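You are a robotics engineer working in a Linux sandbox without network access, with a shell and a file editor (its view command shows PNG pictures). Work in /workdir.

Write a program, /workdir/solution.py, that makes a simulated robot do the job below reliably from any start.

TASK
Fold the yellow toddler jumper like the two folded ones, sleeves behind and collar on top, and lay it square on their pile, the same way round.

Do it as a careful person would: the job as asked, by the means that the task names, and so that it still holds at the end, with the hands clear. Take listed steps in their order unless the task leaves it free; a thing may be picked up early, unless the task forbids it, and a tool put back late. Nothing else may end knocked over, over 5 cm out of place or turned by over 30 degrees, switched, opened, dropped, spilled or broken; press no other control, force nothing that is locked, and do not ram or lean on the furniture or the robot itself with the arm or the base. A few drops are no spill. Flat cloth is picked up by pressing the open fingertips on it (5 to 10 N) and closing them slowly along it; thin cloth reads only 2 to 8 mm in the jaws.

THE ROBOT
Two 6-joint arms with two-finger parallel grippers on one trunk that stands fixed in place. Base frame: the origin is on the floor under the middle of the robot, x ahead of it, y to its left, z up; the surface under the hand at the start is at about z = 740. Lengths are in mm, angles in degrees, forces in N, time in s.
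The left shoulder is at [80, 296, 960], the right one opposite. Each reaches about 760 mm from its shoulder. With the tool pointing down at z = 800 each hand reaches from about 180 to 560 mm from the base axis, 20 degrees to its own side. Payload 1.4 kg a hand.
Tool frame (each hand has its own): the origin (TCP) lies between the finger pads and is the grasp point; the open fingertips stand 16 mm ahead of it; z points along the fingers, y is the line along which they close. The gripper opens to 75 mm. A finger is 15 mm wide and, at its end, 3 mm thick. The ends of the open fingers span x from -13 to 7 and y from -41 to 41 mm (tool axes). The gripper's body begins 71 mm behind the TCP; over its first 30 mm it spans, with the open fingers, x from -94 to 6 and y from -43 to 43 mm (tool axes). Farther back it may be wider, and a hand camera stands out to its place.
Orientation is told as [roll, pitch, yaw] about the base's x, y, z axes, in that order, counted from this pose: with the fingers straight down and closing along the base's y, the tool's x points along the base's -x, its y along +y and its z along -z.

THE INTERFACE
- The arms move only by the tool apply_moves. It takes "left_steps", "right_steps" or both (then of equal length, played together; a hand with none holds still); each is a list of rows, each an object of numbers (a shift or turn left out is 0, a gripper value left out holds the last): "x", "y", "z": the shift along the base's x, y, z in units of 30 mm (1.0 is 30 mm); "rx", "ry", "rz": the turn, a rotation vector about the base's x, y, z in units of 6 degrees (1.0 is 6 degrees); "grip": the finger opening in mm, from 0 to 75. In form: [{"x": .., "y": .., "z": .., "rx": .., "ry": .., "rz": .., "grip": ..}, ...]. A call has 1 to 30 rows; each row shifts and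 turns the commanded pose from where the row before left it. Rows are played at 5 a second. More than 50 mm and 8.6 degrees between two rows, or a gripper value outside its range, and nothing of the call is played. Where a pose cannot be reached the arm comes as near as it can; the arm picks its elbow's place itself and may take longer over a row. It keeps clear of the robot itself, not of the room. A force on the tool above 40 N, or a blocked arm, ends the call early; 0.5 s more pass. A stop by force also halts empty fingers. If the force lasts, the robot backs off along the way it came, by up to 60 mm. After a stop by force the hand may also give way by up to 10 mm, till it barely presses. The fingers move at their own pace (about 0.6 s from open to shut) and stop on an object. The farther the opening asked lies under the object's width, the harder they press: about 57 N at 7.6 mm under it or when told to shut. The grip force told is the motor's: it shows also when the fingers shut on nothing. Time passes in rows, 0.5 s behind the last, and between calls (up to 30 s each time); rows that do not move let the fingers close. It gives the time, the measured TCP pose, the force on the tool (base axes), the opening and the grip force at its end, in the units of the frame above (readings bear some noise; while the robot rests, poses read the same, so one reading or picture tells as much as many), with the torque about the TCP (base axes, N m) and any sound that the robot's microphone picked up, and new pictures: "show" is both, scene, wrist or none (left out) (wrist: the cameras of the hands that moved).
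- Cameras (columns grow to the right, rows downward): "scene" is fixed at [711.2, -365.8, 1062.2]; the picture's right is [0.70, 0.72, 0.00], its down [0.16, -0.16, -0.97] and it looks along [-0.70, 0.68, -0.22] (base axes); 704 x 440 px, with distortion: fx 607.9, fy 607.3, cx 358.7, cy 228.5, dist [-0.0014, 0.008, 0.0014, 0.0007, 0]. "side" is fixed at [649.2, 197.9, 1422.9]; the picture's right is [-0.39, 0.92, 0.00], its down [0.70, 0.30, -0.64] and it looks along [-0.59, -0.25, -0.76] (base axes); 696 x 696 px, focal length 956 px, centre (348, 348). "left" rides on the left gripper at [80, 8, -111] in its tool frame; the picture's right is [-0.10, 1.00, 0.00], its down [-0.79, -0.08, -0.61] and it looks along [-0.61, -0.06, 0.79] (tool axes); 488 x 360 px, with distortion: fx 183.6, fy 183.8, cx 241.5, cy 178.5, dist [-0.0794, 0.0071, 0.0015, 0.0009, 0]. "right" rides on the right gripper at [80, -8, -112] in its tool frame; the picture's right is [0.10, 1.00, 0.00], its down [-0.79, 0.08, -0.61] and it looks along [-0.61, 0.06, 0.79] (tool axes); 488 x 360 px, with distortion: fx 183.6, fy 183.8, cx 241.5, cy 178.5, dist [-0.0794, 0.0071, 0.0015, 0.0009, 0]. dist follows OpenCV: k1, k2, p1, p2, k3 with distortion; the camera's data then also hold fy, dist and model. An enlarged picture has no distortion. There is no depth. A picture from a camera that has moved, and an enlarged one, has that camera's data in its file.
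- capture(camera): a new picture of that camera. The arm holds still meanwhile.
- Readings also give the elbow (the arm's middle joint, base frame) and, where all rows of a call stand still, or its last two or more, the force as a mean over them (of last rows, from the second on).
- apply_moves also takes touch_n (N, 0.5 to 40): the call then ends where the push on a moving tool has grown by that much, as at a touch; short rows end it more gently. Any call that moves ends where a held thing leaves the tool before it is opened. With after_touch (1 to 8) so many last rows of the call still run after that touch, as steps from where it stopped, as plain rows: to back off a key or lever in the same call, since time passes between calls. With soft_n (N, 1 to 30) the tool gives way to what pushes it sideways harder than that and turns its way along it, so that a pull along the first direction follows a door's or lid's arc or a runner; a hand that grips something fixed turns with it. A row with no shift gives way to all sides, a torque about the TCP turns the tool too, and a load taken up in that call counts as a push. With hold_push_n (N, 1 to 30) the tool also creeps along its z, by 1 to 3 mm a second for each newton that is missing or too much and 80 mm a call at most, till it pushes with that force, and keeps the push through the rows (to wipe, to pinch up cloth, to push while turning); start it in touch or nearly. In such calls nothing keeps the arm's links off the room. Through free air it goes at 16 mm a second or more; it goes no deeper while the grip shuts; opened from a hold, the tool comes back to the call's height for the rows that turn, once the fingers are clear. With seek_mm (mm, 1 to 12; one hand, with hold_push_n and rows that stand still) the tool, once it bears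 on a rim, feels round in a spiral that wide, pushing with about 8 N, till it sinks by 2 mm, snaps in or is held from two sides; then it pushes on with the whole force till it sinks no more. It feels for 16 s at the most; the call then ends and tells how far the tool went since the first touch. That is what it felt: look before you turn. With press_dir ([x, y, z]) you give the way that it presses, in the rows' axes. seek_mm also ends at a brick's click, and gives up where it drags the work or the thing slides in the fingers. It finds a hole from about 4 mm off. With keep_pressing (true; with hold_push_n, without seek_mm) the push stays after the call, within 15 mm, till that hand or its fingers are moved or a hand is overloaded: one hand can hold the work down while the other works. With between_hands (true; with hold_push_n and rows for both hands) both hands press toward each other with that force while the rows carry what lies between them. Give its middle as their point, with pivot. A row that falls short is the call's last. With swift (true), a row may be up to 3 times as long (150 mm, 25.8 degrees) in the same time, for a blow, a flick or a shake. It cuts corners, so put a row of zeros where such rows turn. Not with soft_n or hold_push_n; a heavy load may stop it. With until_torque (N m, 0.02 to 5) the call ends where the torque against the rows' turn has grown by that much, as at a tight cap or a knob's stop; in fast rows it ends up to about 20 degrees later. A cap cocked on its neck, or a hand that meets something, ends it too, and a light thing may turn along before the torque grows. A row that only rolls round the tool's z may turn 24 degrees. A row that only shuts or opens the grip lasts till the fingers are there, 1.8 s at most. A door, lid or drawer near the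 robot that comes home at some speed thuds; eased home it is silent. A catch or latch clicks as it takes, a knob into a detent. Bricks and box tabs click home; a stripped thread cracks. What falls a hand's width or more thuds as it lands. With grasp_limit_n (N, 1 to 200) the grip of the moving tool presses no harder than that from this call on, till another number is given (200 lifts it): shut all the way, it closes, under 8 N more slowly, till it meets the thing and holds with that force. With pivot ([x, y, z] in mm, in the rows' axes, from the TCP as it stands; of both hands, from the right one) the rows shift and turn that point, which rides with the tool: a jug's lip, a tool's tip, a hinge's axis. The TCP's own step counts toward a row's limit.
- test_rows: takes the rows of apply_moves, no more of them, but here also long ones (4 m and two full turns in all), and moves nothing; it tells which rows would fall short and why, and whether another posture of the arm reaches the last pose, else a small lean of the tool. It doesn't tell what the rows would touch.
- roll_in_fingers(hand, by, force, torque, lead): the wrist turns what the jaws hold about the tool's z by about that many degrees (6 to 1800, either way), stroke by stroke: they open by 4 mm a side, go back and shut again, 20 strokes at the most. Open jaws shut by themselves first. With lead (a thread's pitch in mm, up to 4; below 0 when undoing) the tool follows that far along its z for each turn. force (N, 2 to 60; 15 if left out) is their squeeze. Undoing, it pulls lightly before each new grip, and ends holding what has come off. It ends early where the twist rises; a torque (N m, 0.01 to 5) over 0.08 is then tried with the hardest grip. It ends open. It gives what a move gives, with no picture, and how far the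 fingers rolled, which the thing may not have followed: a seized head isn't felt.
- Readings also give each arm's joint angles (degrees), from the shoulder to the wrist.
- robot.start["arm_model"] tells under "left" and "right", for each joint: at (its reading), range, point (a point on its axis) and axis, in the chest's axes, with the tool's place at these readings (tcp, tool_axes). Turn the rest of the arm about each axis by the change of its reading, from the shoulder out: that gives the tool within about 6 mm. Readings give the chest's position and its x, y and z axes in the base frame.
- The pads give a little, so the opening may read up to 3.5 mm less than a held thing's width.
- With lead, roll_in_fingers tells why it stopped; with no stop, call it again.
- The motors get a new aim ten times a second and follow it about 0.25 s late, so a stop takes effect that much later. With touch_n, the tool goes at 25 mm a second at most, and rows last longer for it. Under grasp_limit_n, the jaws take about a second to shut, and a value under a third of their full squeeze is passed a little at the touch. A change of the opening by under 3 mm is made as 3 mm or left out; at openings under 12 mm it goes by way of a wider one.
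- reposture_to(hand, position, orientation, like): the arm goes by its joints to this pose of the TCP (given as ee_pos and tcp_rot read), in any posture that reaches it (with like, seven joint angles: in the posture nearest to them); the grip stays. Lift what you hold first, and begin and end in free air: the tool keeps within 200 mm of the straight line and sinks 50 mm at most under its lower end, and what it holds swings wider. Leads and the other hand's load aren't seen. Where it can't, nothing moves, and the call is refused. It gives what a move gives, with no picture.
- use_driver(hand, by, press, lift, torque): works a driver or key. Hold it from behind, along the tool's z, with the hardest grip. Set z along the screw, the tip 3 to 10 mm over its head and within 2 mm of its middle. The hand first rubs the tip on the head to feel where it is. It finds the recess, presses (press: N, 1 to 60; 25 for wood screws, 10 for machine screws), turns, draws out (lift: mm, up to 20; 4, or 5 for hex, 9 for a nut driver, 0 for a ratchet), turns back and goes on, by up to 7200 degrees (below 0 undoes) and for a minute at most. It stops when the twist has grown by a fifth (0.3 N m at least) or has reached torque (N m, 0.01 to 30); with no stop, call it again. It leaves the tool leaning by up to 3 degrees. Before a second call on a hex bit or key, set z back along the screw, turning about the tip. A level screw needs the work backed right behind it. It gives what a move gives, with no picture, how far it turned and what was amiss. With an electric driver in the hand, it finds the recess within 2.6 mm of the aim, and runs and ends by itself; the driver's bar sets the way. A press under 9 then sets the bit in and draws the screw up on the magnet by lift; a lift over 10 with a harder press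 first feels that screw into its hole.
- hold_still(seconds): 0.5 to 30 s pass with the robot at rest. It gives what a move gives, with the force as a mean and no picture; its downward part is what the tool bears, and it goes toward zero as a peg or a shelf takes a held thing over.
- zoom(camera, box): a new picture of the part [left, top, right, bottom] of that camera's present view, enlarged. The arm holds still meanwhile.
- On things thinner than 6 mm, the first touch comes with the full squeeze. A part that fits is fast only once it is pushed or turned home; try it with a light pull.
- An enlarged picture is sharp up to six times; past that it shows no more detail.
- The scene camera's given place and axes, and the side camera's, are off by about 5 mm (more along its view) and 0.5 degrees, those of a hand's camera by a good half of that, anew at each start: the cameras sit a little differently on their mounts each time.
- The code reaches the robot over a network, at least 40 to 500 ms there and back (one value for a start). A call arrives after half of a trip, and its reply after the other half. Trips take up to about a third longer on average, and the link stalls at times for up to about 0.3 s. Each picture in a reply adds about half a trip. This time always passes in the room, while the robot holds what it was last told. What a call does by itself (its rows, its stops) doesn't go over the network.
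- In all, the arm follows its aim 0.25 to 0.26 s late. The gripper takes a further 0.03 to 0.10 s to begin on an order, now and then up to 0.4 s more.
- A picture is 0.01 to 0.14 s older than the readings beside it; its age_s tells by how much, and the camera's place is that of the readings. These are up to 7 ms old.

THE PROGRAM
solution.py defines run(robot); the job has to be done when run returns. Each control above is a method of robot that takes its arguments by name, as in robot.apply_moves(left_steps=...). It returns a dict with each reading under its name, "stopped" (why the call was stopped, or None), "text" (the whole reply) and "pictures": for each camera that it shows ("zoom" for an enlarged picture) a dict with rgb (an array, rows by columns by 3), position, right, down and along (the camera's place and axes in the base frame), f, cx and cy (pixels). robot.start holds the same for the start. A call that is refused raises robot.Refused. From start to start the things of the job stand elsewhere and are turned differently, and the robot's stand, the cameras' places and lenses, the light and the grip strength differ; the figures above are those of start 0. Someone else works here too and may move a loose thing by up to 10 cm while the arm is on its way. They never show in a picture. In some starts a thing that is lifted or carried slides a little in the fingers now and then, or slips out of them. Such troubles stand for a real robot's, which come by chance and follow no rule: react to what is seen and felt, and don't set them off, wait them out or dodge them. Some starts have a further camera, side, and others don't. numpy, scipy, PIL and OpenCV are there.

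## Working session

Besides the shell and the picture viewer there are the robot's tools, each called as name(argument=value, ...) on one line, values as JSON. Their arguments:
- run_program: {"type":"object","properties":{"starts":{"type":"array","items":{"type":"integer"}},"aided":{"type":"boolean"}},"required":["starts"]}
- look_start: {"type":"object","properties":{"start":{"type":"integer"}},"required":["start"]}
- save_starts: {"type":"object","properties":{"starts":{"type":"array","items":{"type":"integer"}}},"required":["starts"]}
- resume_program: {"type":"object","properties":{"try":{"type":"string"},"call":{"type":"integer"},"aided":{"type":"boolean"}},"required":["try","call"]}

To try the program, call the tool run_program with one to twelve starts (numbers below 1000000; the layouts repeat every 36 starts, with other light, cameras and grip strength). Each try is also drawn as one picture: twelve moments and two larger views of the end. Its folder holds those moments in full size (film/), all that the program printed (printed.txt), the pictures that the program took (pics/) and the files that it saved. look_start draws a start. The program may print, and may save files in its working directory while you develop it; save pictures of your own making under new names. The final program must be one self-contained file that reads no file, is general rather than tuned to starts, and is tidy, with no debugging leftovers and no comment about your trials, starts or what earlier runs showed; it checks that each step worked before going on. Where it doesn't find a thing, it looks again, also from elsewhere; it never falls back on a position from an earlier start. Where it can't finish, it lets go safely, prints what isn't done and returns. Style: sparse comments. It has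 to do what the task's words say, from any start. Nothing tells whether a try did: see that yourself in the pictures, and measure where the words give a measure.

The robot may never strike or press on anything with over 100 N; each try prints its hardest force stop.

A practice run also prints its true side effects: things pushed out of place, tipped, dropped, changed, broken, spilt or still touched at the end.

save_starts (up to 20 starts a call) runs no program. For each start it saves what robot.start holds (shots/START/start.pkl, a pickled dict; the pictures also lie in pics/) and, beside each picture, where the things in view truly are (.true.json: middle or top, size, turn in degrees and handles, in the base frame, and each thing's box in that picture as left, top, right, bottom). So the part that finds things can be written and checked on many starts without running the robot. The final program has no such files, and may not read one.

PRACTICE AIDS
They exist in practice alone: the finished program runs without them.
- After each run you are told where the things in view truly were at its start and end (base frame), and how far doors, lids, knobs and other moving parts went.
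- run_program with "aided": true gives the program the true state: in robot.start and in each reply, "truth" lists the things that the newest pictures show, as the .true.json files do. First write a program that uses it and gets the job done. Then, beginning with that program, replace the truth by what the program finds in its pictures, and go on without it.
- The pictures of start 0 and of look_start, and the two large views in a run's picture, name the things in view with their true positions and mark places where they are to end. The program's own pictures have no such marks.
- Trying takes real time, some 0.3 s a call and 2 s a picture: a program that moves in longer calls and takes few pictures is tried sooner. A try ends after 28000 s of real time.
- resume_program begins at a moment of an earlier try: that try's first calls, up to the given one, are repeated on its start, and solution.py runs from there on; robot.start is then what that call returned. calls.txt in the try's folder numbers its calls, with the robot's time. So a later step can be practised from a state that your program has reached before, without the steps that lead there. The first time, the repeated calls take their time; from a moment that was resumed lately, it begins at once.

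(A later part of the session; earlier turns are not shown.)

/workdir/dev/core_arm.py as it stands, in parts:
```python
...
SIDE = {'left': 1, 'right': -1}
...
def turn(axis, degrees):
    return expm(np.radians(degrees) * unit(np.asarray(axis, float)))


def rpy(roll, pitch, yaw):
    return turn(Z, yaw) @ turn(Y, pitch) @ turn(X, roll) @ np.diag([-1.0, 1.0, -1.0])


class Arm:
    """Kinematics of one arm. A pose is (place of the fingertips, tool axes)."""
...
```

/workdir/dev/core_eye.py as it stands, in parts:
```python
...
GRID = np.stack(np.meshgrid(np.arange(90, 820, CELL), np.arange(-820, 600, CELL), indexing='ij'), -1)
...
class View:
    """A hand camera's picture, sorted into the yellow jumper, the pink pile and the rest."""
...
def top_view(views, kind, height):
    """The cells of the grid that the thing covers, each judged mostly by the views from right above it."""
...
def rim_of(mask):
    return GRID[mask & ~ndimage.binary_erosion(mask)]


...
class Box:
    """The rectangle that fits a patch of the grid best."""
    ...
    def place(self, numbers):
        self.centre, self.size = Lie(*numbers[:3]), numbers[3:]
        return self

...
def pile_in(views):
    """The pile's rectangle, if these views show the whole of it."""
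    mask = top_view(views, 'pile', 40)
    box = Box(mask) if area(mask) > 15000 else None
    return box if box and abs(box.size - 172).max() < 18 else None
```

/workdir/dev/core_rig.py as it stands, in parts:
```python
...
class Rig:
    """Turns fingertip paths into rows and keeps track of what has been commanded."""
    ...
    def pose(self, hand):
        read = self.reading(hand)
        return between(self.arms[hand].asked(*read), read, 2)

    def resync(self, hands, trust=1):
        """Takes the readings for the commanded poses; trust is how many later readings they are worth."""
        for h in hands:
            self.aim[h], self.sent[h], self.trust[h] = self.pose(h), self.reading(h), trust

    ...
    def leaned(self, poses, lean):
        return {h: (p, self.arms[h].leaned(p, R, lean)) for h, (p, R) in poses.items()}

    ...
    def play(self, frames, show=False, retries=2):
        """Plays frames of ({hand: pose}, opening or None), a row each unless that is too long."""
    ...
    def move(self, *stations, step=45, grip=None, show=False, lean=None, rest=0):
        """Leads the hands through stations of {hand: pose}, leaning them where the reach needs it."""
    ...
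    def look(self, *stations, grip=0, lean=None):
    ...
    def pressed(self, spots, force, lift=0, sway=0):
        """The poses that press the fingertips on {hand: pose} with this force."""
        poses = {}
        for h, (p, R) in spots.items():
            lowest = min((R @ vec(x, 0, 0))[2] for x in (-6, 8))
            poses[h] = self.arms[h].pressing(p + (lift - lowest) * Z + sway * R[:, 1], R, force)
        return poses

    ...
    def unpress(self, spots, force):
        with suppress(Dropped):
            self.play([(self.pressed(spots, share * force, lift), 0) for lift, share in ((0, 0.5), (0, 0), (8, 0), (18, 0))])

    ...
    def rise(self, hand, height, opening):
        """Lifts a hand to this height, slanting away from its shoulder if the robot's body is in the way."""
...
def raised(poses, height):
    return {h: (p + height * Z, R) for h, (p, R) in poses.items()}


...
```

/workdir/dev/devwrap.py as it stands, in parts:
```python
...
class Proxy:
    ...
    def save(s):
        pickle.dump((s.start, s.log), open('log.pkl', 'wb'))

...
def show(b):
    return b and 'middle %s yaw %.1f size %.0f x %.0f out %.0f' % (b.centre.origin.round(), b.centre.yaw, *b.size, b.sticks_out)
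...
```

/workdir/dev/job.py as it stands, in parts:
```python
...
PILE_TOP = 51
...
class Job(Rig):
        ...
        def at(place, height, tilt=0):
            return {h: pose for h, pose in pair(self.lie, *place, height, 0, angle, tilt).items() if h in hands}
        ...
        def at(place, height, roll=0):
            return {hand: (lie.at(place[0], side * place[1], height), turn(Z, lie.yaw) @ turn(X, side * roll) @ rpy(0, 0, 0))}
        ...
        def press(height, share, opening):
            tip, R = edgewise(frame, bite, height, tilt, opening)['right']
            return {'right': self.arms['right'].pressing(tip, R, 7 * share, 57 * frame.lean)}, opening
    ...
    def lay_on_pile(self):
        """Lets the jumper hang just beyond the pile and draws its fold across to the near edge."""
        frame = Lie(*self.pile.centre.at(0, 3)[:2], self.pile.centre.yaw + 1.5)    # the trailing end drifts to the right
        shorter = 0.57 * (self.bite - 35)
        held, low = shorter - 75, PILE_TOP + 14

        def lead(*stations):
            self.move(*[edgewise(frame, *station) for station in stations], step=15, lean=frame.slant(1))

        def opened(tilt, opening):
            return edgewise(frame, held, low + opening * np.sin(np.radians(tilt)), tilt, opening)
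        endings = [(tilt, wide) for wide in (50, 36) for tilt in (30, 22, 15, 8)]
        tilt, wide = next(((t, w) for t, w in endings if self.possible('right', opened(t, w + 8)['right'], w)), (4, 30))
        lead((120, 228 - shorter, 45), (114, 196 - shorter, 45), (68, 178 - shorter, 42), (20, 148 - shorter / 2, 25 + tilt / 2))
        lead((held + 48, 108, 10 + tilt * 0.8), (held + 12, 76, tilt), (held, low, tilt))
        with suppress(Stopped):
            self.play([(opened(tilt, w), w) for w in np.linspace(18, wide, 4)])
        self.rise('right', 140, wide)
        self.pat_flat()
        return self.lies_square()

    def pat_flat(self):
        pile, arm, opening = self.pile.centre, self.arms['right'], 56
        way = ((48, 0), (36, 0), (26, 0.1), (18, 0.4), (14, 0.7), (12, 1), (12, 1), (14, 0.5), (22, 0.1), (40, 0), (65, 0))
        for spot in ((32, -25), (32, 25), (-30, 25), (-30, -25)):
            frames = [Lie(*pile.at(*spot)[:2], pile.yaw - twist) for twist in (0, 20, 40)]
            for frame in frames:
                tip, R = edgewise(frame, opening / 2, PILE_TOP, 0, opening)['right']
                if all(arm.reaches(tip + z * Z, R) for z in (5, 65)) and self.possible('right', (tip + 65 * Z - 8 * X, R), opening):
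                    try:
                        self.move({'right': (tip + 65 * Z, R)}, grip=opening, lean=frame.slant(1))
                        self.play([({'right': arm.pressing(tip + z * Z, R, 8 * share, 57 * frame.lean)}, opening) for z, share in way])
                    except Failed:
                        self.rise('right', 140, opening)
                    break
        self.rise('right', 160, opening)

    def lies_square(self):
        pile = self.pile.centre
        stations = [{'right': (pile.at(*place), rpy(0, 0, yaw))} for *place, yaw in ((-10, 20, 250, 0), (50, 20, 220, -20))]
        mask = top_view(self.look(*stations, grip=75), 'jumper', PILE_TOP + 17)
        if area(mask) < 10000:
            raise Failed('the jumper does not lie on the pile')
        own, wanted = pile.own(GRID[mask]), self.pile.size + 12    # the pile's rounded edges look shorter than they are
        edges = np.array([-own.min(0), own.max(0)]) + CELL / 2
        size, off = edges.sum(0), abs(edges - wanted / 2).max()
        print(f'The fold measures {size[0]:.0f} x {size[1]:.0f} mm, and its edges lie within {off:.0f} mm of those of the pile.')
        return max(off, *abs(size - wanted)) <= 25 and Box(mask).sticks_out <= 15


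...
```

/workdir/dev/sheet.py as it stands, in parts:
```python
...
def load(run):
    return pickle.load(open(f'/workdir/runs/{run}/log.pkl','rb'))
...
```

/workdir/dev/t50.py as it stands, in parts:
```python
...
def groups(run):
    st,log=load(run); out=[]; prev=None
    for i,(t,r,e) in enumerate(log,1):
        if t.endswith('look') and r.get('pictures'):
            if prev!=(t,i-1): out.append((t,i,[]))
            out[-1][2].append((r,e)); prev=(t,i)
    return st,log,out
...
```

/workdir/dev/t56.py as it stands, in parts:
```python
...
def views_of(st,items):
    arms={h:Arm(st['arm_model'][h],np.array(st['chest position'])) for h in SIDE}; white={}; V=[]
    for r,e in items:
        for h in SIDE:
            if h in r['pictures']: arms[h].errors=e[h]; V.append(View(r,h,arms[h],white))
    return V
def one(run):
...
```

```bash
cd /workdir/dev; python3 - <<'EOF'
import pickle,glob,numpy as np
N,keys,R=pickle.load(open('reg.pkl','rb'))
retry=np.array(['clamp_fold' in open(f'../runs/{n}/printed.txt').read() for n in N])
print([n for n,r in zip(N,retry) if r])
for i,k in enumerate(keys): print('%7s retry %6.1f others %6.1f sd %5.1f'%(k,np.nanmean(R[retry,i]),np.nanmean(R[~retry,i]),np.nanstd(R[~retry,i])), np.round(R[retry,i],0))
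EOF
for s in 547 550; do awk '{print $2,$4}' ../runs/044_start$s/calls.txt | tail -62 | head -34 | tr '\n' ';'; echo; done
```

```text
['035_start161', '035_start180', '035_start186', '036_start169', '036_start170', '036_start177', '037_start504', '042_start534', '042_start538', '044_start547', '044_start549', '044_start550', '044_start551']
      y retry   -1.6 others   -4.1 sd   6.5 [-6. -7. -0.  1. -8. -9. -1. -0. -6.  2.  2. 13. -0.]
 collar retry   -0.1 others    0.6 sd   4.5 [ -6.   0.   0.   0.  -1.  -1.   9. -10.   1.  -0.  -4.   4.   6.]
   axis retry   -0.5 others   -0.7 sd   1.1 [ 0.  0.  2. -0. -2. -0. -2.  0. -1. -1. -2. -1. -1.]
   dyaw retry   -0.1 others    1.4 sd   1.8 [ 0. -1. -6.  1. -1. -1.  3.  0.  3. -3.  0.  2.  1.]
   near retry   -0.4 others    1.2 sd   1.9 [-0. -1. -5.  2. -1. -0.  2. -1.  1. -2. -1.  2. -0.]
   pcol retry    9.7 others   10.7 sd   5.3 [ 4.  8. nan  7.  7.  8. 13. 14. 10. nan 12. 11. 14.]
  farlr retry    4.8 others    0.3 sd   6.1 [ 4.  0. 15.  0. -1. 17. -3.  1.  2.  9.  1.  6. 11.]
    pkw retry   -2.7 others   -0.9 sd   1.9 [-1. -0. -6. -2. -4. -3. -2. -1. -2. -3. -4. -4. -3.]
    shw retry  182.0 others  181.6 sd   7.9 [177. 187. 190. 177. 193. 194. 177. 177. 174. 176. 178. 181. 187.]
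   midw retry  170.6 others  170.1 sd   5.0 [174. 180. 167. 173. 173. 174. 169. 170. 167. 171. 166. 166. 167.]
  midlr retry    2.8 others    1.9 sd   8.1 [  9.   1. -15.  -1.  12.   4.  -6.  19.  -1.   5.  20.  -4.  -7.]
  hemlr retry    6.2 others    7.2 sd  10.4 [  6.  -2. -31.  10.  21.   6.   7.  18.   1.  13.  25.   4.   3.]
    yaw retry   11.9 others   11.6 sd   1.5 [ 9. 14.  9. 13. 13. 10. 17.  9. 14. 11. 11. 12. 13.]
    out retry    7.6 others    8.3 sd   2.1 [ 6. 11.  9.  7. 10.  5.  6.  7.  7.  7.  6.  9.  9.]
   tips retry   84.8 others   84.9 sd   5.1 [82. 80. 88. 90. 82. 90. 90. 88. 72. 82. 86. 88. 84.]
171.3 apply_moves;173.9 apply_moves;176.3 apply_moves;178.7 apply_moves;182.2 apply_moves;184.0 apply_moves;185.0 apply_moves;187.4 apply_moves;190.7 apply_moves;192.6 apply_moves;198.7 apply_moves;199.9 apply_moves;201.1 apply_moves;204.3 apply_moves;206.7 apply_moves;209.1 apply_moves;210.8 apply_moves;213.7 apply_moves;215.6 apply_moves;218.6 apply_moves;220.2 apply_moves;222.4 apply_moves;225.5 apply_moves;226.8 apply_moves;228.6 apply_moves;229.8 apply_moves;229.9 test_rows;230.7 apply_moves;230.8 test_rows;232.5 apply_moves;235.9 apply_moves;238.3 apply_moves;240.7 apply_moves;245.7 apply_moves;
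194.2 apply_moves;197.7 apply_moves;200.5 apply_moves;203.0 apply_moves;205.9 apply_moves;207.8 apply_moves;208.9 apply_moves;211.4 apply_moves;214.1 apply_moves;215.5 apply_moves;221.6 apply_moves;222.9 apply_moves;224.2 apply_moves;227.7 apply_moves;230.1 apply_moves;232.6 apply_moves;234.4 apply_moves;238.1 apply_moves;240.4 apply_moves;243.9 apply_moves;245.6 apply_moves;247.9 apply_moves;251.1 apply_moves;252.9 apply_moves;254.8 apply_moves;256.0 apply_moves;256.2 test_rows;257.0 apply_moves;257.2 test_rows;258.9 apply_moves;262.2 apply_moves;264.8 apply_moves;267.3 apply_moves;271.6 apply_moves;
```

```bash
cd /workdir/dev; cat res.sh state.py xtail.py fakeres.py; ls states | head -5; tail -4 ../runs/044_start548/calls.txt; tail -3 ../runs/044_start546/calls.txt
```

```text
#!/bin/sh
# res.sh EXPFILE "python line" state...
cd /workdir/dev; e=$1; line=$2; shift 2
cat core_arm.py core_eye.py core_rig.py job.py devwrap.py vary.py $e > ../solution.py
echo "false, true, null = False, True, None" >> ../solution.py; echo "$line" >> ../solution.py
for s in "$@"; do echo "RESUME.append($(cat states/$s.json))" >> ../solution.py; done
"""state.py RUN CALL [SRC] -> states/RUN_CALL.json : what the Job knows after that call"""
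import sys,pickle,json,os,numpy as np
from sheet import load
run,N=sys.argv[1],int(sys.argv[2]); st,log=load(run)
class Done(BaseException): pass
def dump(job):
    l=lambda a:np.round(np.asarray(a,float),6).tolist()
    txt=[x for x in open(f'/workdir/runs/{run}/log.txt').read().split(f'#{N+1} ')[0].split('\n') if x.startswith('NOTE')]
    json.dump(dict(clock=log[N-1][1]['clock'],run=run,model=st['arm_model'],chest=l(st['chest position']),errors={h:l(a) for h,a in job['errors'].items()},
      white={h:l(w) for h,w in job['white'].items()},aim={h:[l(x) for x in p] for h,p in job['aim'].items()},sent={h:[l(x) for x in p] for h,p in job['sent'].items()},notes=txt),
      open(f'/workdir/dev/states/{run}_{N}.json','w'),default=lambda a:np.asarray(a).tolist())
os.makedirs('states',exist_ok=True)
if 'job' in log[N-1][1]: dump(log[N-1][1]['job']); sys.exit()
g={}; exec(open(sys.argv[3]).read(),g); os.chdir('/tmp')
class Mock:
    start=st; n=0
    class Refused(Exception): pass
    def __getattr__(s,name):
        if name=='fake': raise AttributeError
        def call(**k):
            if name=='capture' and (s.n>=len(log) or 'clock' in log[s.n][1] or k['camera'] not in log[s.n][1]['pictures']): raise s.Refused
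            s.n+=1
            if s.n==N:
                j=g['PROXY'].rig; dump(dict(errors={h:a.errors for h,a in j.arms.items()},white=j.white,aim=j.aim,sent=j.sent))
                for h in j.sent: print(h,j.sent[h][0].round(1),log[N-1][1][h+'_ee_pos'])
                raise Done
            return log[s.n-1][1]
        return call
try: g['run'](Mock())
except Done: pass
def check_pile(self, pile):
    x, y = pile.middle
    views = self.look(*[{'right': (vec(x + dx, y + dy, TABLE + z), rpy(0, 0, yaw))} for dx, dy, z, yaw in ((-10, 20, 250, 0), (70, 20, 190, -20))], grip=75)
    box = Box(top_view(views, 'jumper', 68))
    note('on pile', box, 'off', (box.middle - pile.middle).round())
Job.check_pile = check_pile

def experiment(job, d):
    V.update(VS.get(d['run'], {})); note(d['run'], V)
    job.carry(noted(d, 'packet'), noted(d, 'pile'))
    job.check_pile(noted(d, 'pile'))
"""dry run of the resume build"""
import sys,re,json
a=sys.argv[1:]; sys.argv=sys.argv[:1]
exec(open('/workdir/dev/fake.py').read())
for name in a:
    d=json.load(open(f'/workdir/dev/states/{name}.json')); g={}; exec(src,g); i=int(d['run'].split('start')[1])%36; f=Fake(i,g)
    for h in f.arms:
        f.R[h]=np.array(d['sent'][h][1]); f.p[h]=np.array(d['sent'][h][0])-f.R[h]@g['TIP']; f.w[h]=0
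    f.start=dict(f.start,clock=d['clock']); print(name); g['run'](f); print('  time',round(f.t),'calls',f.n); os.system('grep NOTE log.txt')
018_start21_86.json
018_start22_86.json
114 242.7 s test_rows
115 243.5 s apply_moves
116 243.5 s test_rows
117 244.3 s apply_moves
110 259.7 s apply_moves
111 264.9 s apply_moves
112 266.9 s apply_moves
```

```bash
cd /workdir/dev; tail -12 ../runs/044_start548/calls.txt; cat > rs2.py <<'EOF'
"""rs2.py EXPFILE 'python line' RUN... -> solution.py that resumes a final-build try after its last look"""
import sys,pickle,json
exp,line,runs=sys.argv[1],sys.argv[2],sys.argv[3:]
exec(open('t56.py').read().split("def one(run)")[0])
S=[]
for run in runs:
    st,gs=groups(run); last=[i for i,g in enumerate(gs) if 'survey' in g[0]]
    items=[x for g in gs[last[-2]+1:-1] if 'survey' not in g[0] for x in g[2] if list(x[0]['pictures'])==['right'] and x[0]['right_tip'][1]<-330][:2]
    V=views_of(st,items); p=pile_in(V); r,e=gs[-1][2][-1]
    white={}; arms={h:Arm(st['arm_model'][h],np.array(st['chest position'])) for h in SIDE}
    for h in SIDE: View(gs[0][2][0][0],h,arms[h],white)
    S.append(dict(run=run,model=st['arm_model'],chest=st['chest position'],errors=e,white=white,pile=[*p.centre.numbers,*p.size],tip=r['right_tip']))
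txt=json.dumps(S,default=lambda a:np.asarray(a).tolist())
src=''.join(open(f).read() for f in ('core_arm.py','core_eye.py','core_rig.py','job.py'))+f'''
false, true, null = False, True, None
STATES = {txt}
def resumed(robot):
    here = np.array(robot.start['right_ee_pos'])
    d = min(STATES, key=lambda d: np.linalg.norm(here - d['tip']))
    class Shim:
        start = dict(robot.start, arm_model=d['model'], **{{'chest position': d['chest']}})
        def __getattr__(self, name): return getattr(robot, name)
    job = Job(Shim())
    for h in SIDE: job.arms[h].errors = np.array(d['errors'][h]); job.white[h] = np.array(d['white'][h], np.float32)
    job.resync(SIDE)
    job.pile = Box.__new__(Box).place(np.array(d['pile']))
    print(d['run'])
    return job
{line}
'''+open(exp).read()
open('../solution.py','w').write(src)
EOF
cat > y1.py <<'EOF'
from PIL import Image
SHOTS = []
def top(job, tag):
    pile = job.pile.centre
    stations = [{'right': (pile.at(*place), rpy(0, 0, yaw))} for *place, yaw in ((-10, 20, 250, 0), (50, 20, 220, -20))]
    views, raws = [], []
    for st in stations:
        views += job.look(st, grip=75); raws.append(job.state['pictures']['right']['rgb'])
    job.mask = top_view(views, 'jumper', PILE_TOP + 17)
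    own = pile.own(GRID[job.mask])
    print(tag, 'out %.0f' % Box(job.mask).sticks_out, 's', own[:, 0].min().round(), own[:, 0].max().round(),
          'L', [int(own[abs(own[:, 0] - s) < 10, 1].max()) for s in range(-70, 71, 20)], 'R', [int(-own[abs(own[:, 0] - s) < 10, 1].min()) for s in range(-70, 71, 20)])
    SHOTS.append(cv2.resize(raws[0][::-1, ::-1][190:360, 160:340].copy(), (450, 425), interpolation=cv2.INTER_CUBIC))
    a = np.hstack(SHOTS).astype(float)
    Image.fromarray(np.clip(a * 130 / a.mean(), 0, 255).astype(np.uint8)).save('seq.png')

def tuck(self, roll=12, force=4, depth=1, gap=10, goal=92, opening=70):
    pile = self.pile.centre
    own = pile.own(rim_of(self.mask))
    edge = abs(own[:, 1]).max()
    s, w = own[abs(own[:, 1]) > edge - 3].mean(0)
    side = np.sign(w)
    R = turn(Z, pile.yaw) @ turn(X, -side * roll) @ rpy(0, 0, 0)
    spots = self.leaned({'right': (pile.at(s - 4, side * (edge + gap - opening / 2), PILE_TOP + depth), R)}, pile.lean)
    shut = opening - 2 * (edge + gap - goal)
    print('tuck', round(s), round(w), 'shut', round(shut))
    self.move(raised(spots, 70), grip=opening, lean=pile.lean)
    self.press(spots, opening, force, pile.lean)
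    self.play([(self.pressed(spots, force), o) for o in np.linspace(opening, max(shut, 20), 6)[1:]] , show=True)
    print(self.state['right_ee_pos'], self.state['right_grip_width'], self.state['right_ft_force'])
    self.play([(self.pressed(spots, share * force, lift), None) for lift, share in ((0, 0.5), (0, 0), (10, 0), (25, 0))])
    self.rise('right', 160, None)

def run(robot):
    job = resumed(robot)
    top(job, 'before')
    for i in range(N):
        tuck(job, **V)
        top(job, 'after')
Rig.possible = lambda self, hand, pose, opening, plain=Rig.possible: plain(self, hand, pose, opening or 40)
EOF
python3 rs2.py y1.py "N,V=2,dict(goal=94,gap=8)" 044_start548 044_start546; python3 - <<'EOF'
import json,re,numpy as np
g={}; exec(open('/workdir/solution.py').read(),g)
print([(d['run'],np.round(d['pile']),np.round(d['tip'])) for d in g['STATES']])
EOF
sed -n 1,60p fake.py | cut -c1-200
```

```text
106 230.2 s test_rows
107 231.6 s apply_moves
108 234.3 s apply_moves
109 234.4 s test_rows
110 235.5 s apply_moves
111 239.7 s apply_moves
112 241.3 s apply_moves
113 242.6 s apply_moves
114 242.7 s test_rows
115 243.5 s apply_moves
116 243.5 s test_rows
117 244.3 s apply_moves
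[('044_start548', array([ 346., -504.,    1.,  169.,  171.]), array([ 393., -487.,  961.])), ('044_start546', array([ 391., -604.,    0.,  170.,  172.]), array([ 445., -597.,  963.]))]
import sys, pickle, os, json, glob, numpy as np, cv2
os.chdir('/tmp')
src=open(os.environ.get('SRC','/workdir/solution.py')).read()
PILES={2:(352,-454),4:(352,-554),7:(352,-454),12:(402,-454),30:(302,-554),33:(352,-554)}
class Fake:
    fake=True
    class Refused(Exception): pass
    def __init__(s,i,g):
        s.g=g; st=s.start=pickle.load(open(f'/workdir/shots/{i}/start.pkl','rb')); s.path=['']
        s.pile=PILES.get(i)
        for f in glob.glob(f'/workdir/shots/{i}/pics/*.true.json'):
            for t in json.load(open(f))['things']:
                if 'neck' in t: neck=t['neck']
                elif t['name'].startswith('folded') and t['centre'][2]>770: s.pile=t['centre'][:2]
        s.lie=g['Lie'](neck[0]+5,neck[1],180); s.half=g['OUTLINE']; s.z=742
        s.arms={h:g['Arm'](st['arm_model'][h],np.array(st['chest position'])) for h in g['SIDE']}
        s.p={h:np.array(st[h+'_ee_pos'],float) for h in s.arms}; s.R={h:g['rpy'](*st[h+'_tcp_rot']) for h in s.arms}; s.w={h:75 for h in s.arms}
        s.mount={}
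        for h in s.arms:
            pic=st['pictures'][h]; s.mount[h]=(s.R[h].T@(pic['position']-s.p[h]),s.R[h].T@np.c_[pic['right'],pic['down'],pic['along']])
        s.t=0; s.n=0
    def render(s,h):
        pic=dict(s.start['pictures'][h]); c=s.p[h]+s.R[h]@s.mount[h][0]; A=s.R[h]@s.mount[h][1]
        pic.update(position=c,right=A[:,0],down=A[:,1],along=A[:,2])
        K=np.array([[pic['f'],0,pic['cx']],[0,pic['fy'],pic['cy']],[0,0,1]])
        if not hasattr(s,'rays'+h):
            uv=np.stack(np.meshgrid(np.arange(488.),np.arange(360.)),-1).reshape(-1,1,2)
            u=cv2.undistortPointsIter(uv,K,pic['dist'],None,None,(3,30,1e-6))[:,0]; setattr(s,'rays'+h,np.c_[u,np.ones(len(u))].reshape(360,488,3))
        d=getattr(s,'rays'+h)@A.T; img=np.full((360,488,3),130,np.uint8)
        def paint(poly,z,col):
            m=np.zeros((2000,1000),np.uint8); cv2.fillPoly(m,[np.round(poly+(0,1000)).astype(np.int32)],1)
            P=c+d*((z-c[2])/np.minimum(d[...,2:],-1e-3))
            img[cv2.remap(m,P[...,0].astype(np.float32),(P[...,1]+1000).astype(np.float32),cv2.INTER_NEAREST)>0]=col
        paint(np.array(s.pile)+np.array([(-85,-85),(85,-85),(85,85),(-85,85)]),782,(115,86,88))
        own=np.vstack([s.half,s.half[::-1]*(1,-1)]); paint(s.lie.origin+own@s.lie.axes,s.z,(91,73,35))
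        pic['rgb']=img; return pic
    def apply_moves(s,show=None,**k):
        g=s.g; out=dict(s.start,stopped=None,text='',pictures={}); s.n+=1
        if 'Proxy' not in g:
            f=sys._getframe(); s.path=[]
            while f: s.path.append(f.f_code.co_name); f=f.f_back
        mv=os.environ.get('MOVE','').split(',')
        if mv[0] and mv[0] in s.path and not hasattr(s,'moved'):
            s.moved=1; d=np.array([float(mv[2]),float(mv[3])])
            if mv[1]=='pile': s.pile=tuple(np.array(s.pile)+d)
            else: s.lie=g['Lie'](*(s.lie.origin+d),s.lie.heading+float(mv[4]))
        n=max(len(k.get(h+'_steps') or []) for h in s.arms); track={}
        for h in s.arms:
            rows=k.get(h+'_steps') or []
            assert len(rows)<=30
            track[h]=[] if rows else [s.shape(h)]*n
            for r in rows:
                dp=np.array([r.get(a,0) for a in 'xyz'])*30; dr=np.array([r.get(a,0) for a in ('rx','ry','rz')])*6
                assert np.linalg.norm(dp)<=50 and np.linalg.norm(dr)<=8.6
                s.p[h]=s.p[h]+dp; s.R[h]=g['expm'](np.radians(dr))@s.R[h]
                q=s.arms[h].inverse(s.p[h]+s.R[h]@g['TIP'],s.R[h])
                if q is None or (q<s.arms[h].limits[:,0]).any() or (q>s.arms[h].limits[:,1]).any(): print('  unreachable',s.path,h,s.p[h].round())
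                cam=s.p[h]+s.R[h]@s.mount[h][0]
                if cam[2]<775+min(0,(s.p[h]+s.R[h]@g['TIP'])[2]-742) or (cam[2]<865 and cam[0]<200 and abs(cam[1])<400): print('  camera low',s.path,h,cam.round())
                track[h].append(s.shape(h))
```

resume_program(try="runs/044_start548", call=112)

```text
start 548: the program crashed; ended at 273 s after 16 calls; force stops 0; side effects: wren jumper is still touched; picture: runs/046_start548/film.png
truly, at the start (base frame, mm): yellow toddler jumper middle [413.0, 0.0, 742.0], its own corners (two of the hem, then the upper outer ends) [[312.0, 353.0, 746.0], [312.0, -353.0, 746.0], [555.0, -165.0, 741.0], [555.0, 164.0, 741.0]], the middle of its top edge [596.0, 0.0, 742.0], 100% lying open; folded toddler jumper middle [352.0, -504.0, 778.0], turned -89.0 degrees; folded toddler jumper middle [346.0, -497.0, 753.0], turned -91.0 degrees
truly, at the end (base frame, mm): yellow toddler jumper middle [330.0, -508.0, 804.0], its own corners (two of the hem, then the upper outer ends) [[335.0, -440.0, 804.0], [355.0, -573.0, 799.0], [408.0, -552.0, 796.0], [395.0, -465.0, 799.0]], the middle of its top edge [435.0, -510.0, 793.0], 23% lying open; folded toddler jumper middle [352.0, -503.0, 778.0], turned -89.0 degrees; folded toddler jumper middle [346.0, -496.0, 753.0], turned -91.0 degrees; green muslin middle [408.0, -801.0, 758.0], its own corners [[396.0, -804.0, 741.0], [370.0, -882.0, 741.0], [476.0, -855.0, 741.0], [507.0, -723.0, 741.0]], 29% lying open
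044_start548
before out 16 s -93.0 92.0 L [90, 90, 92, 93, 93, 95, 93, 92] R [89, 89, 94, 100, 102, 106, 108, 97]
tuck 44 -108 shut 24
[382.4, -588.1, 809.3] 24.8 [1.4, -1.5, 4.1]
after out 10 s -91.0 90.0 L [92, 88, 89, 89, 91, 91, 91, 90] R [91, 89, 94, 98, 98, 104, 106, 97]
tuck 46 -106 shut 28
Traceback (most recent call last):
  File "solution.py", line 975, in run
    tuck(job, **V)
    ~~~~^^^^^^^^^^
  File "solution.py", line 966, in tuck
    self.play([(self.pressed(spots, force), o) for o in np.linspace(opening, max(shut, 20), 6)[1:]] , show=True)
    ~~~~~~~~~^^^^^^^^^^^^^^^^^^^^^^^^^^^^^^^^^^^^^^^^^^^^^^^^^^^^^^^^^^^^^^^^^^^^^^^^^^^^^^^^^^^^^^^^^^^^^^^^^^^
  File "solution.py", line 445, in play
    raise (Dropped if 'left the tool' in why else Stopped)(why)
<run_path>.Dropped: stopped in row 5 (right hand): the held thing left the tool; the commanded pose is now the measured one
```

View /workdir/runs/046_start548/seq.png

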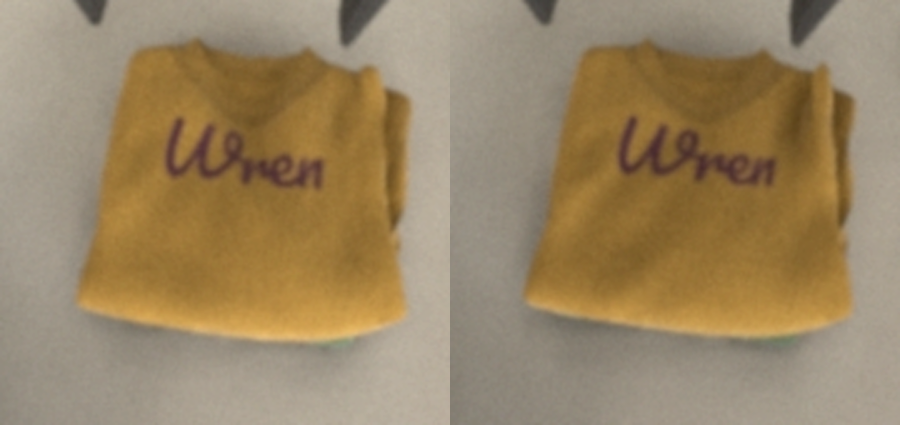

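```bash
cd /workdir/runs/046_start548; ls . pics
```

```text
.:
calls.txt
film
film.png
pics
printed.txt
seq.png
solution.py

pics:
144_right.json
144_right.png
145_right.json
145_right.png
146_right.json
146_right.png
151_right.json
151_right.png
156_right.json
156_right.png
157_right.json
157_right.png
162_right.json
162_right.png
```

```bash
cd /workdir/dev; python3 - <<'EOF'
from PIL import Image; import numpy as np, cv2
ims=[cv2.resize(np.array(Image.open(f'/workdir/runs/046_start548/pics/{k}_right.png').convert('RGB'))[::-1,::-1][100:330,130:360].copy(),(600,600),interpolation=cv2.INTER_CUBIC) for k in (151,162)]
a=np.hstack(ims).astype(float); Image.fromarray(np.clip(a*120/a.mean(),0,255).astype(np.uint8)).save('/workdir/v/a.png')
EOF
python3 - <<'EOF'
s=open('/workdir/dev/y1.py').read()
s=s.replace("    self.play([(self.pressed(spots, force), o) for o in np.linspace(opening, max(shut, 20), 6)[1:]] , show=True)","    with suppress(Dropped): self.play([(self.pressed(spots, force), o) for o in np.linspace(opening, max(shut, 20), 6)[1:]] , show=True)")
s=s.replace("    self.play([(self.pressed(spots, share * force, lift), None)","    with suppress(Dropped): self.play([(self.pressed(spots, share * force, lift), None)")
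s=s.replace("def run(robot):",'''def drag(self, a, b, force=3, depth=8, yaw=0):
    pile = self.pile.centre
    R = turn(Z, pile.yaw) @ rpy(0, 0, yaw)
    way = [self.leaned({'right': (pile.at(*p, PILE_TOP + depth), R)}, pile.lean) for p in np.linspace(a, b, 7)]
    self.move(raised(way[0], 70), grip=0, lean=pile.lean)
    self.press(way[0], 0, force, pile.lean)
    print('drag', a, b, pile.own(self.pose('right')[0]).round(), self.pose('right')[0][2].round())
    with suppress(Dropped): self.play([(self.pressed(spots, force), 0) for spots in way[1:]], show=True)
    print('  to', pile.own(self.pose('right')[0]).round(), self.pose('right')[0][2].round(), self.state['right_ft_force'])
    self.unpress(way[-1], force)
    self.rise('right', 160, 0)

def run(robot):''')
s=s.replace("""    for i in range(N):
        tuck(job, **V)
""","""    for step in STEPS:
        eval(step)
""")
open('/workdir/dev/y1.py','w').write(s)
EOF
python3 rs2.py y1.py "STEPS=['drag(job,(45,-55),(45,-80))','drag(job,(45,62),(45,87))','drag(job,(20,0),(45,0))']" 044_start548 044_start546
```

```text
(no output)
```

View /workdir/v/a.png

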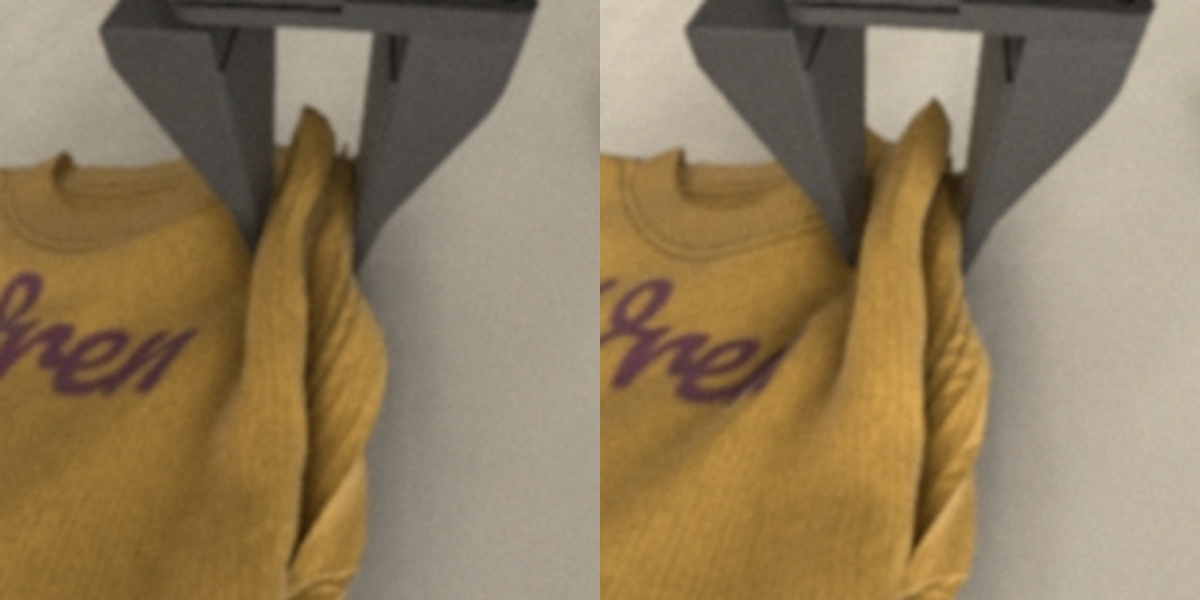

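resume_program(try="runs/044_start548", call=112)

```text
start 548: the program ran to its end; ended at 285 s after 29 calls; force stops 0; side effects: none; picture: runs/047_start548/film.png
truly, at the start (base frame, mm): yellow toddler jumper middle [413.0, 0.0, 742.0], its own corners (two of the hem, then the upper outer ends) [[312.0, 353.0, 746.0], [312.0, -353.0, 746.0], [555.0, -165.0, 741.0], [555.0, 164.0, 741.0]], the middle of its top edge [596.0, 0.0, 742.0], 100% lying open; folded toddler jumper middle [352.0, -504.0, 778.0], turned -89.0 degrees; folded toddler jumper middle [346.0, -497.0, 753.0], turned -91.0 degrees
truly, at the end (base frame, mm): yellow toddler jumper middle [331.0, -504.0, 804.0], its own corners (two of the hem, then the upper outer ends) [[335.0, -437.0, 806.0], [355.0, -573.0, 799.0], [411.0, -545.0, 797.0], [397.0, -462.0, 799.0]], the middle of its top edge [439.0, -495.0, 793.0], 25% lying open; folded toddler jumper middle [352.0, -504.0, 778.0], turned -89.0 degrees; folded toddler jumper middle [346.0, -497.0, 753.0], turned -91.0 degrees; green muslin middle [408.0, -801.0, 758.0], its own corners [[396.0, -804.0, 741.0], [370.0, -882.0, 741.0], [476.0, -855.0, 741.0], [507.0, -723.0, 741.0]], 29% lying open
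044_start548
before out 17 s -91.0 92.0 L [92, 90, 92, 93, 93, 93, 93, 92] R [89, 89, 92, 98, 102, 104, 108, 97]
drag (45, -55) (45, -80) [ 46. -55.] 797.0
  to [ 43. -68.] 796.0 [-0.8, 2.5, 1.9]
after out 14 s -91.0 90.0 L [92, 90, 90, 91, 93, 93, 93, 90] R [89, 89, 96, 100, 104, 108, 112, 99]
drag (45, 62) (45, 87) [46. 63.] 798.0
  to [48. 77.] 798.0 [0.2, -0.5, 3.3]
after out 12 s -91.0 92.0 L [92, 90, 94, 95, 97, 99, 99, 98] R [89, 89, 96, 100, 104, 110, 110, 97]
drag (20, 0) (45, 0) [22.  1.] 796.0
  to [36.  2.] 795.0 [-2.4, -0.2, 1.4]
after out 13 s -89.0 90.0 L [92, 90, 93, 95, 97, 97, 97, 96] R [89, 89, 96, 102, 104, 108, 112, 95]
```

View /workdir/runs/047_start548/seq.png

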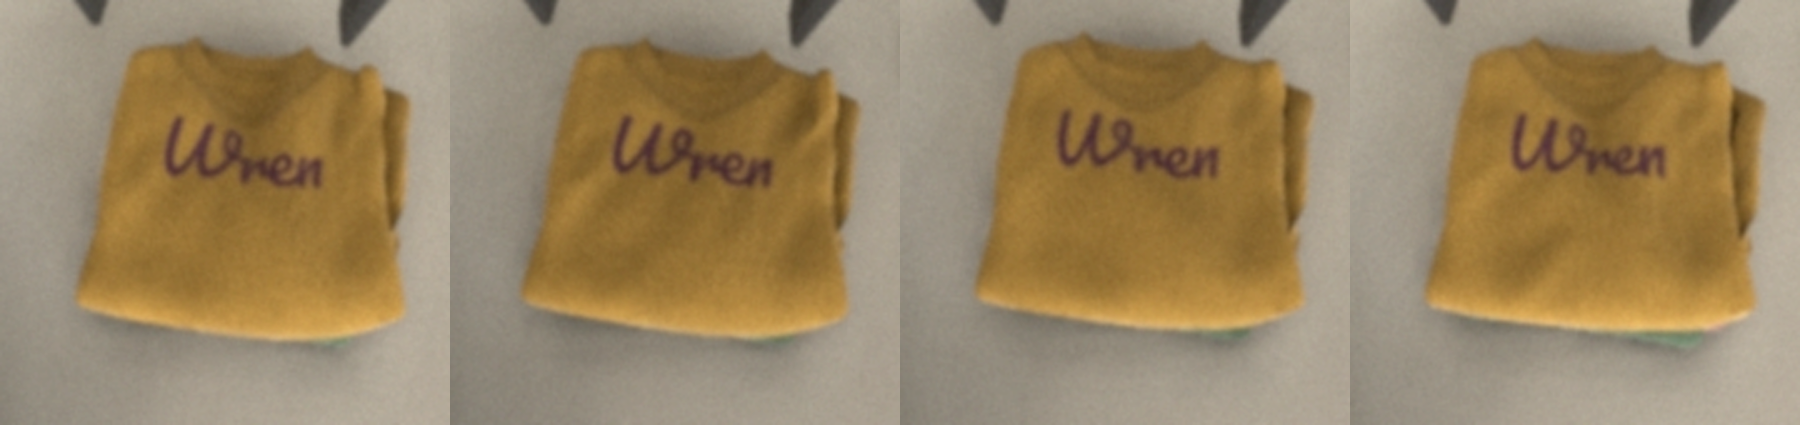

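```bash
cd /workdir/dev; cat > t72.py <<'EOF'
import sys,pickle
exec(open('core_arm.py').read()+open('core_eye.py').read())
D=pickle.load(open('masks.pkl','rb'))
T=dict(zip(range(528,552),zip([-530,-609,-550,-466,-465,-553,-558,-460,-463,-561,-570,-562,-452,-560,-493,-597,-548,-512,-632,-451,-501,-590,-548,-455],
  [-505,-607,-558,-455,-457,-555,-553,-452,-457,-554,-552,-554,-445,-550,-500,-602,-551,-505,-609,-450,-505,-599,-556,-454])))
def collar_offset(own):
    """How far to the left the collar's two tips lie in this outline, or 0 if they do not show."""
    across = np.arange(-80, 81, 2)
    far = np.array([own[abs(own[:, 1] - w) < 2, 0].max(initial=0) for w in across])
    tips = ndimage.maximum_filter1d(far - ndimage.grey_opening(far, 13, mode='nearest'), 3)
    best = max((min(tips[i], tips[i + n]) + 0.1*(tips[i]+tips[i+n]), across[i] + n, 2*n) for n in range(35, 45) for i in range(len(across) - n) if abs(across[i] + n) < 32)
    return best
E=[]
for run,d in sorted(D.items()):
    if not d or run[:3] not in sys.argv[1] or 'pile' not in d: continue
    m=d['pile']; b=Box(m); own=b.centre.own(GRID[m])
    sc,c,n=collar_offset(own); k=int(run[9:])
    farhalf=own[own[:,0]>20]; L,R=farhalf[:,1].max(),-farhalf[:,1].min()
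    t=''
    if k in T and run[:3] in '042 044': tr=T[k][0]-T[k][1]-np.radians(b.centre.yaw)*100; t='true %4.0f'%tr; E.append(c-tr)
    print(run[:3],k,'collar %4.0f (far half %4.0f) score %4.1f span %d'%(c,c-(L-R)/2,sc,n),'out L %3.0f R %3.0f'%(own[:,1].max()-b.size[1]/2,-own[:,1].min()-b.size[1]/2),'w %3.0f'%np.ptp(own[:,1]),t)
print(np.round(E),np.std(E))
EOF
python3 t72.py 037,040,042,044
```

```text
037 504 collar    6 (far half    7) score  6.7 span 88 out L   1 R   3 w 190 
037 505 collar    4 (far half    5) score  5.7 span 88 out L   4 R   6 w 199 
037 506 collar   -2 (far half    1) score  7.4 span 88 out L   6 R   7 w 203 
037 507 collar    3 (far half    3) score  5.2 span 78 out L   4 R   4 w 194 
037 508 collar   -8 (far half   -7) score  5.7 span 80 out L   2 R   3 w 191 
037 509 collar    2 (far half   -0) score  7.1 span 88 out L   7 R   3 w 204 
037 510 collar   -4 (far half   -4) score  5.2 span 80 out L   1 R   2 w 188 
037 511 collar    8 (far half   14) score  5.0 span 84 out L   2 R  13 w 218 
037 512 collar    4 (far half    1) score  4.8 span 84 out L   8 R   2 w 199 
037 513 collar   -3 (far half   -2) score  5.1 span 86 out L   1 R   4 w 188 
037 514 collar    6 (far half    6) score  6.8 span 88 out L   4 R   4 w 193 
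037 515 collar    3 (far half    1) score  7.1 span 86 out L   9 R   4 w 198 
040 516 collar   -2 (far half   -2) score  7.8 span 84 out L   6 R   5 w 202 
040 517 collar    5 (far half    5) score  5.7 span 82 out L   4 R   4 w 188 
040 518 collar  -12 (far half  -10) score  7.1 span 88 out L   6 R   5 w 201 
040 519 collar    5 (far half    6) score  8.8 span 86 out L   3 R   6 w 188 
040 520 collar    2 (far half    1) score  4.7 span 88 out L   5 R   3 w 192 
040 521 collar   -7 (far half   -6) score  5.2 span 86 out L   3 R   5 w 186 
040 522 collar   -5 (far half   -4) score  4.9 span 86 out L   2 R   4 w 186 
040 523 collar    2 (far half    4) score  7.5 span 84 out L   2 R   6 w 192 
040 524 collar   -5 (far half   -4) score  7.1 span 82 out L   1 R   3 w 176 
040 525 collar   -2 (far half   -0) score  9.4 span 88 out L   2 R   6 w 194 
040 526 collar    2 (far half    4) score  7.1 span 88 out L   3 R   6 w 196 
040 527 collar   -3 (far half   -3) score  7.5 span 74 out L   2 R   1 w 192 
042 528 collar  -16 (far half  -16) score  9.5 span 88 out L   2 R   3 w 195 true  -23
042 529 collar    4 (far half    5) score  3.0 span 80 out L   2 R   4 w 191 true   -3
042 530 collar   10 (far half   12) score  5.2 span 80 out L   6 R  10 w 196 true    6
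042 531 collar   -8 (far half   -8) score  6.8 span 88 out L   4 R   3 w 189 true   -7
042 532 collar   -2 (far half   -3) score  5.3 span 88 out L   4 R   2 w 185 true   -6
042 533 collar    5 (far half    8) score  7.2 span 86 out L   3 R   8 w 199 true    1
042 534 collar    5 (far half    5) score  4.8 span 82 out L   5 R   4 w 202 true   -9
042 535 collar    0 (far half    1) score  5.4 span 80 out L   1 R   4 w 183 true   -6
042 536 collar   -5 (far half   -4) score  7.1 span 82 out L   5 R   6 w 202 true   -9
042 537 collar   -2 (far half   -1) score  5.0 span 88 out L   1 R   4 w 188 true   -7
042 538 collar    2 (far half    1) score  7.8 span 72 out L   6 R   4 w 192 true  -12
042 539 collar  -31 (far half  -32) score  2.6 span 70 out L   4 R   2 w 185 true   -3
044 540 collar    3 (far half    0) score  6.9 span 86 out L  10 R   4 w 201 true  -11
044 541 collar    0 (far half    0) score  7.7 span 72 out L   1 R   2 w 182 true  -13
044 542 collar   11 (far half   12) score  7.3 span 86 out L   4 R   5 w 190 true    6
044 543 collar    4 (far half   10) score  6.5 span 88 out L   3 R  14 w 202 true   -3
044 544 collar   10 (far half   10) score  4.3 span 84 out L   3 R   3 w 195 true   -1
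044 545 collar    2 (far half   -1) score  5.4 span 88 out L   7 R   2 w 199 true   -4
044 546 collar  -11 (far half  -11) score  5.2 span 70 out L   2 R   2 w 184 true  -22
044 547 collar    7 (far half    8) score  4.8 span 82 out L   3 R   4 w 190 true   -3
044 548 collar   10 (far half   18) score  7.2 span 84 out L   0 R  17 w 202 true    4
044 549 collar    9 (far half   10) score  4.3 span 86 out L   4 R   6 w 199 true    1
044 550 collar   10 (far half   10) score  7.0 span 88 out L   2 R   3 w 186 true   10
044 551 collar    4 (far half    4) score  7.4 span 84 out L   1 R   2 w 182 true   -1
[  7.   7.   4.  -1.   4.   4.  14.   6.   4.   5.  14. -28.  14.  13.
   5.   7.  11.   6.  11.  10.   6.   8.  -0.   5.] 8.12996762633021
```

```bash
cd /workdir/dev; cp job.py job_043.py; python3 - <<'EOF'
s=open('job.py').read()
a=s.index("    def pat_flat(self):"); b=s.index("    def lies_square(self):")
print(s[a:b])
s=s.replace("    def pat_flat(self):","    def pat_flat(self, *spots):").replace("        for spot in ((32, -25), (32, 25), (-30, 25), (-30, -25)):\n","        for spot in spots:\n").replace("        self.pat_flat()\n","        self.pat_flat((32, -25), (32, 25), (-30, 25), (-30, -25))\n")
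open('job.py','w').write(s)
EOF
python3 rs2.py y1.py "STEPS=['tuck(job,goal=94,gap=8,roll=16,depth=-1)','job.pat_flat((32,-25))','tuck(job,goal=94,gap=8,roll=16,depth=-1)','job.pat_flat((32,-25))']" 044_start548 044_start546
```

```text
    def pat_flat(self):
        pile, arm, opening = self.pile.centre, self.arms['right'], 56
        way = ((48, 0), (36, 0), (26, 0.1), (18, 0.4), (14, 0.7), (12, 1), (12, 1), (14, 0.5), (22, 0.1), (40, 0), (65, 0))
        for spot in ((32, -25), (32, 25), (-30, 25), (-30, -25)):
            frames = [Lie(*pile.at(*spot)[:2], pile.yaw - twist) for twist in (0, 20, 40)]
            for frame in frames:
                tip, R = edgewise(frame, opening / 2, PILE_TOP, 0, opening)['right']
                if all(arm.reaches(tip + z * Z, R) for z in (5, 65)) and self.possible('right', (tip + 65 * Z - 8 * X, R), opening):
                    try:
                        self.move({'right': (tip + 65 * Z, R)}, grip=opening, lean=frame.slant(1))
                        self.play([({'right': arm.pressing(tip + z * Z, R, 8 * share, 57 * frame.lean)}, opening) for z, share in way])
                    except Failed:
                        self.rise('right', 140, opening)
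                    break
        self.rise('right', 160, opening)
```

resume_program(try="runs/044_start548", call=112)

```text
start 548: the program ran to its end; ended at 306 s after 36 calls; force stops 0; side effects: none; picture: runs/048_start548/film.png
truly, at the start (base frame, mm): yellow toddler jumper middle [413.0, 0.0, 742.0], its own corners (two of the hem, then the upper outer ends) [[312.0, 353.0, 746.0], [312.0, -353.0, 746.0], [555.0, -165.0, 741.0], [555.0, 164.0, 741.0]], the middle of its top edge [596.0, 0.0, 742.0], 100% lying open; folded toddler jumper middle [352.0, -504.0, 778.0], turned -89.0 degrees; folded toddler jumper middle [346.0, -497.0, 753.0], turned -91.0 degrees
truly, at the end (base frame, mm): yellow toddler jumper middle [329.0, -509.0, 804.0], its own corners (two of the hem, then the upper outer ends) [[334.0, -440.0, 806.0], [354.0, -575.0, 799.0], [407.0, -557.0, 797.0], [394.0, -465.0, 797.0]], the middle of its top edge [435.0, -512.0, 793.0], 24% lying open; folded toddler jumper middle [351.0, -502.0, 778.0], turned -88.0 degrees; folded toddler jumper middle [345.0, -495.0, 753.0], turned -91.0 degrees; green muslin middle [408.0, -801.0, 758.0], its own corners [[396.0, -804.0, 741.0], [370.0, -882.0, 741.0], [476.0, -855.0, 741.0], [507.0, -723.0, 741.0]], 29% lying open
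044_start548
before out 17 s -91.0 92.0 L [92, 90, 92, 93, 93, 93, 93, 92] R [89, 89, 92, 98, 102, 104, 108, 97]
tuck 47 -107 shut 24
[385.3, -588.0, 807.3] 23.4 [0.3, 1.4, 6.2]
after out 13 s -91.0 90.0 L [92, 90, 90, 91, 93, 93, 93, 90] R [91, 89, 94, 100, 102, 106, 108, 97]
after out 12 s -91.0 92.0 L [90, 90, 90, 91, 93, 93, 91, 90] R [91, 91, 94, 100, 102, 106, 108, 97]
tuck 46 -107 shut 24
[383.2, -584.6, 812.5] 25.2 [0.4, -0.2, 0.0]
after out 7 s -91.0 90.0 L [90, 88, 86, 87, 87, 87, 87, 84] R [93, 91, 96, 98, 100, 104, 104, 101]
after out 6 s -91.0 90.0 L [90, 88, 86, 87, 89, 87, 87, 86] R [93, 91, 96, 98, 98, 104, 104, 101]
```

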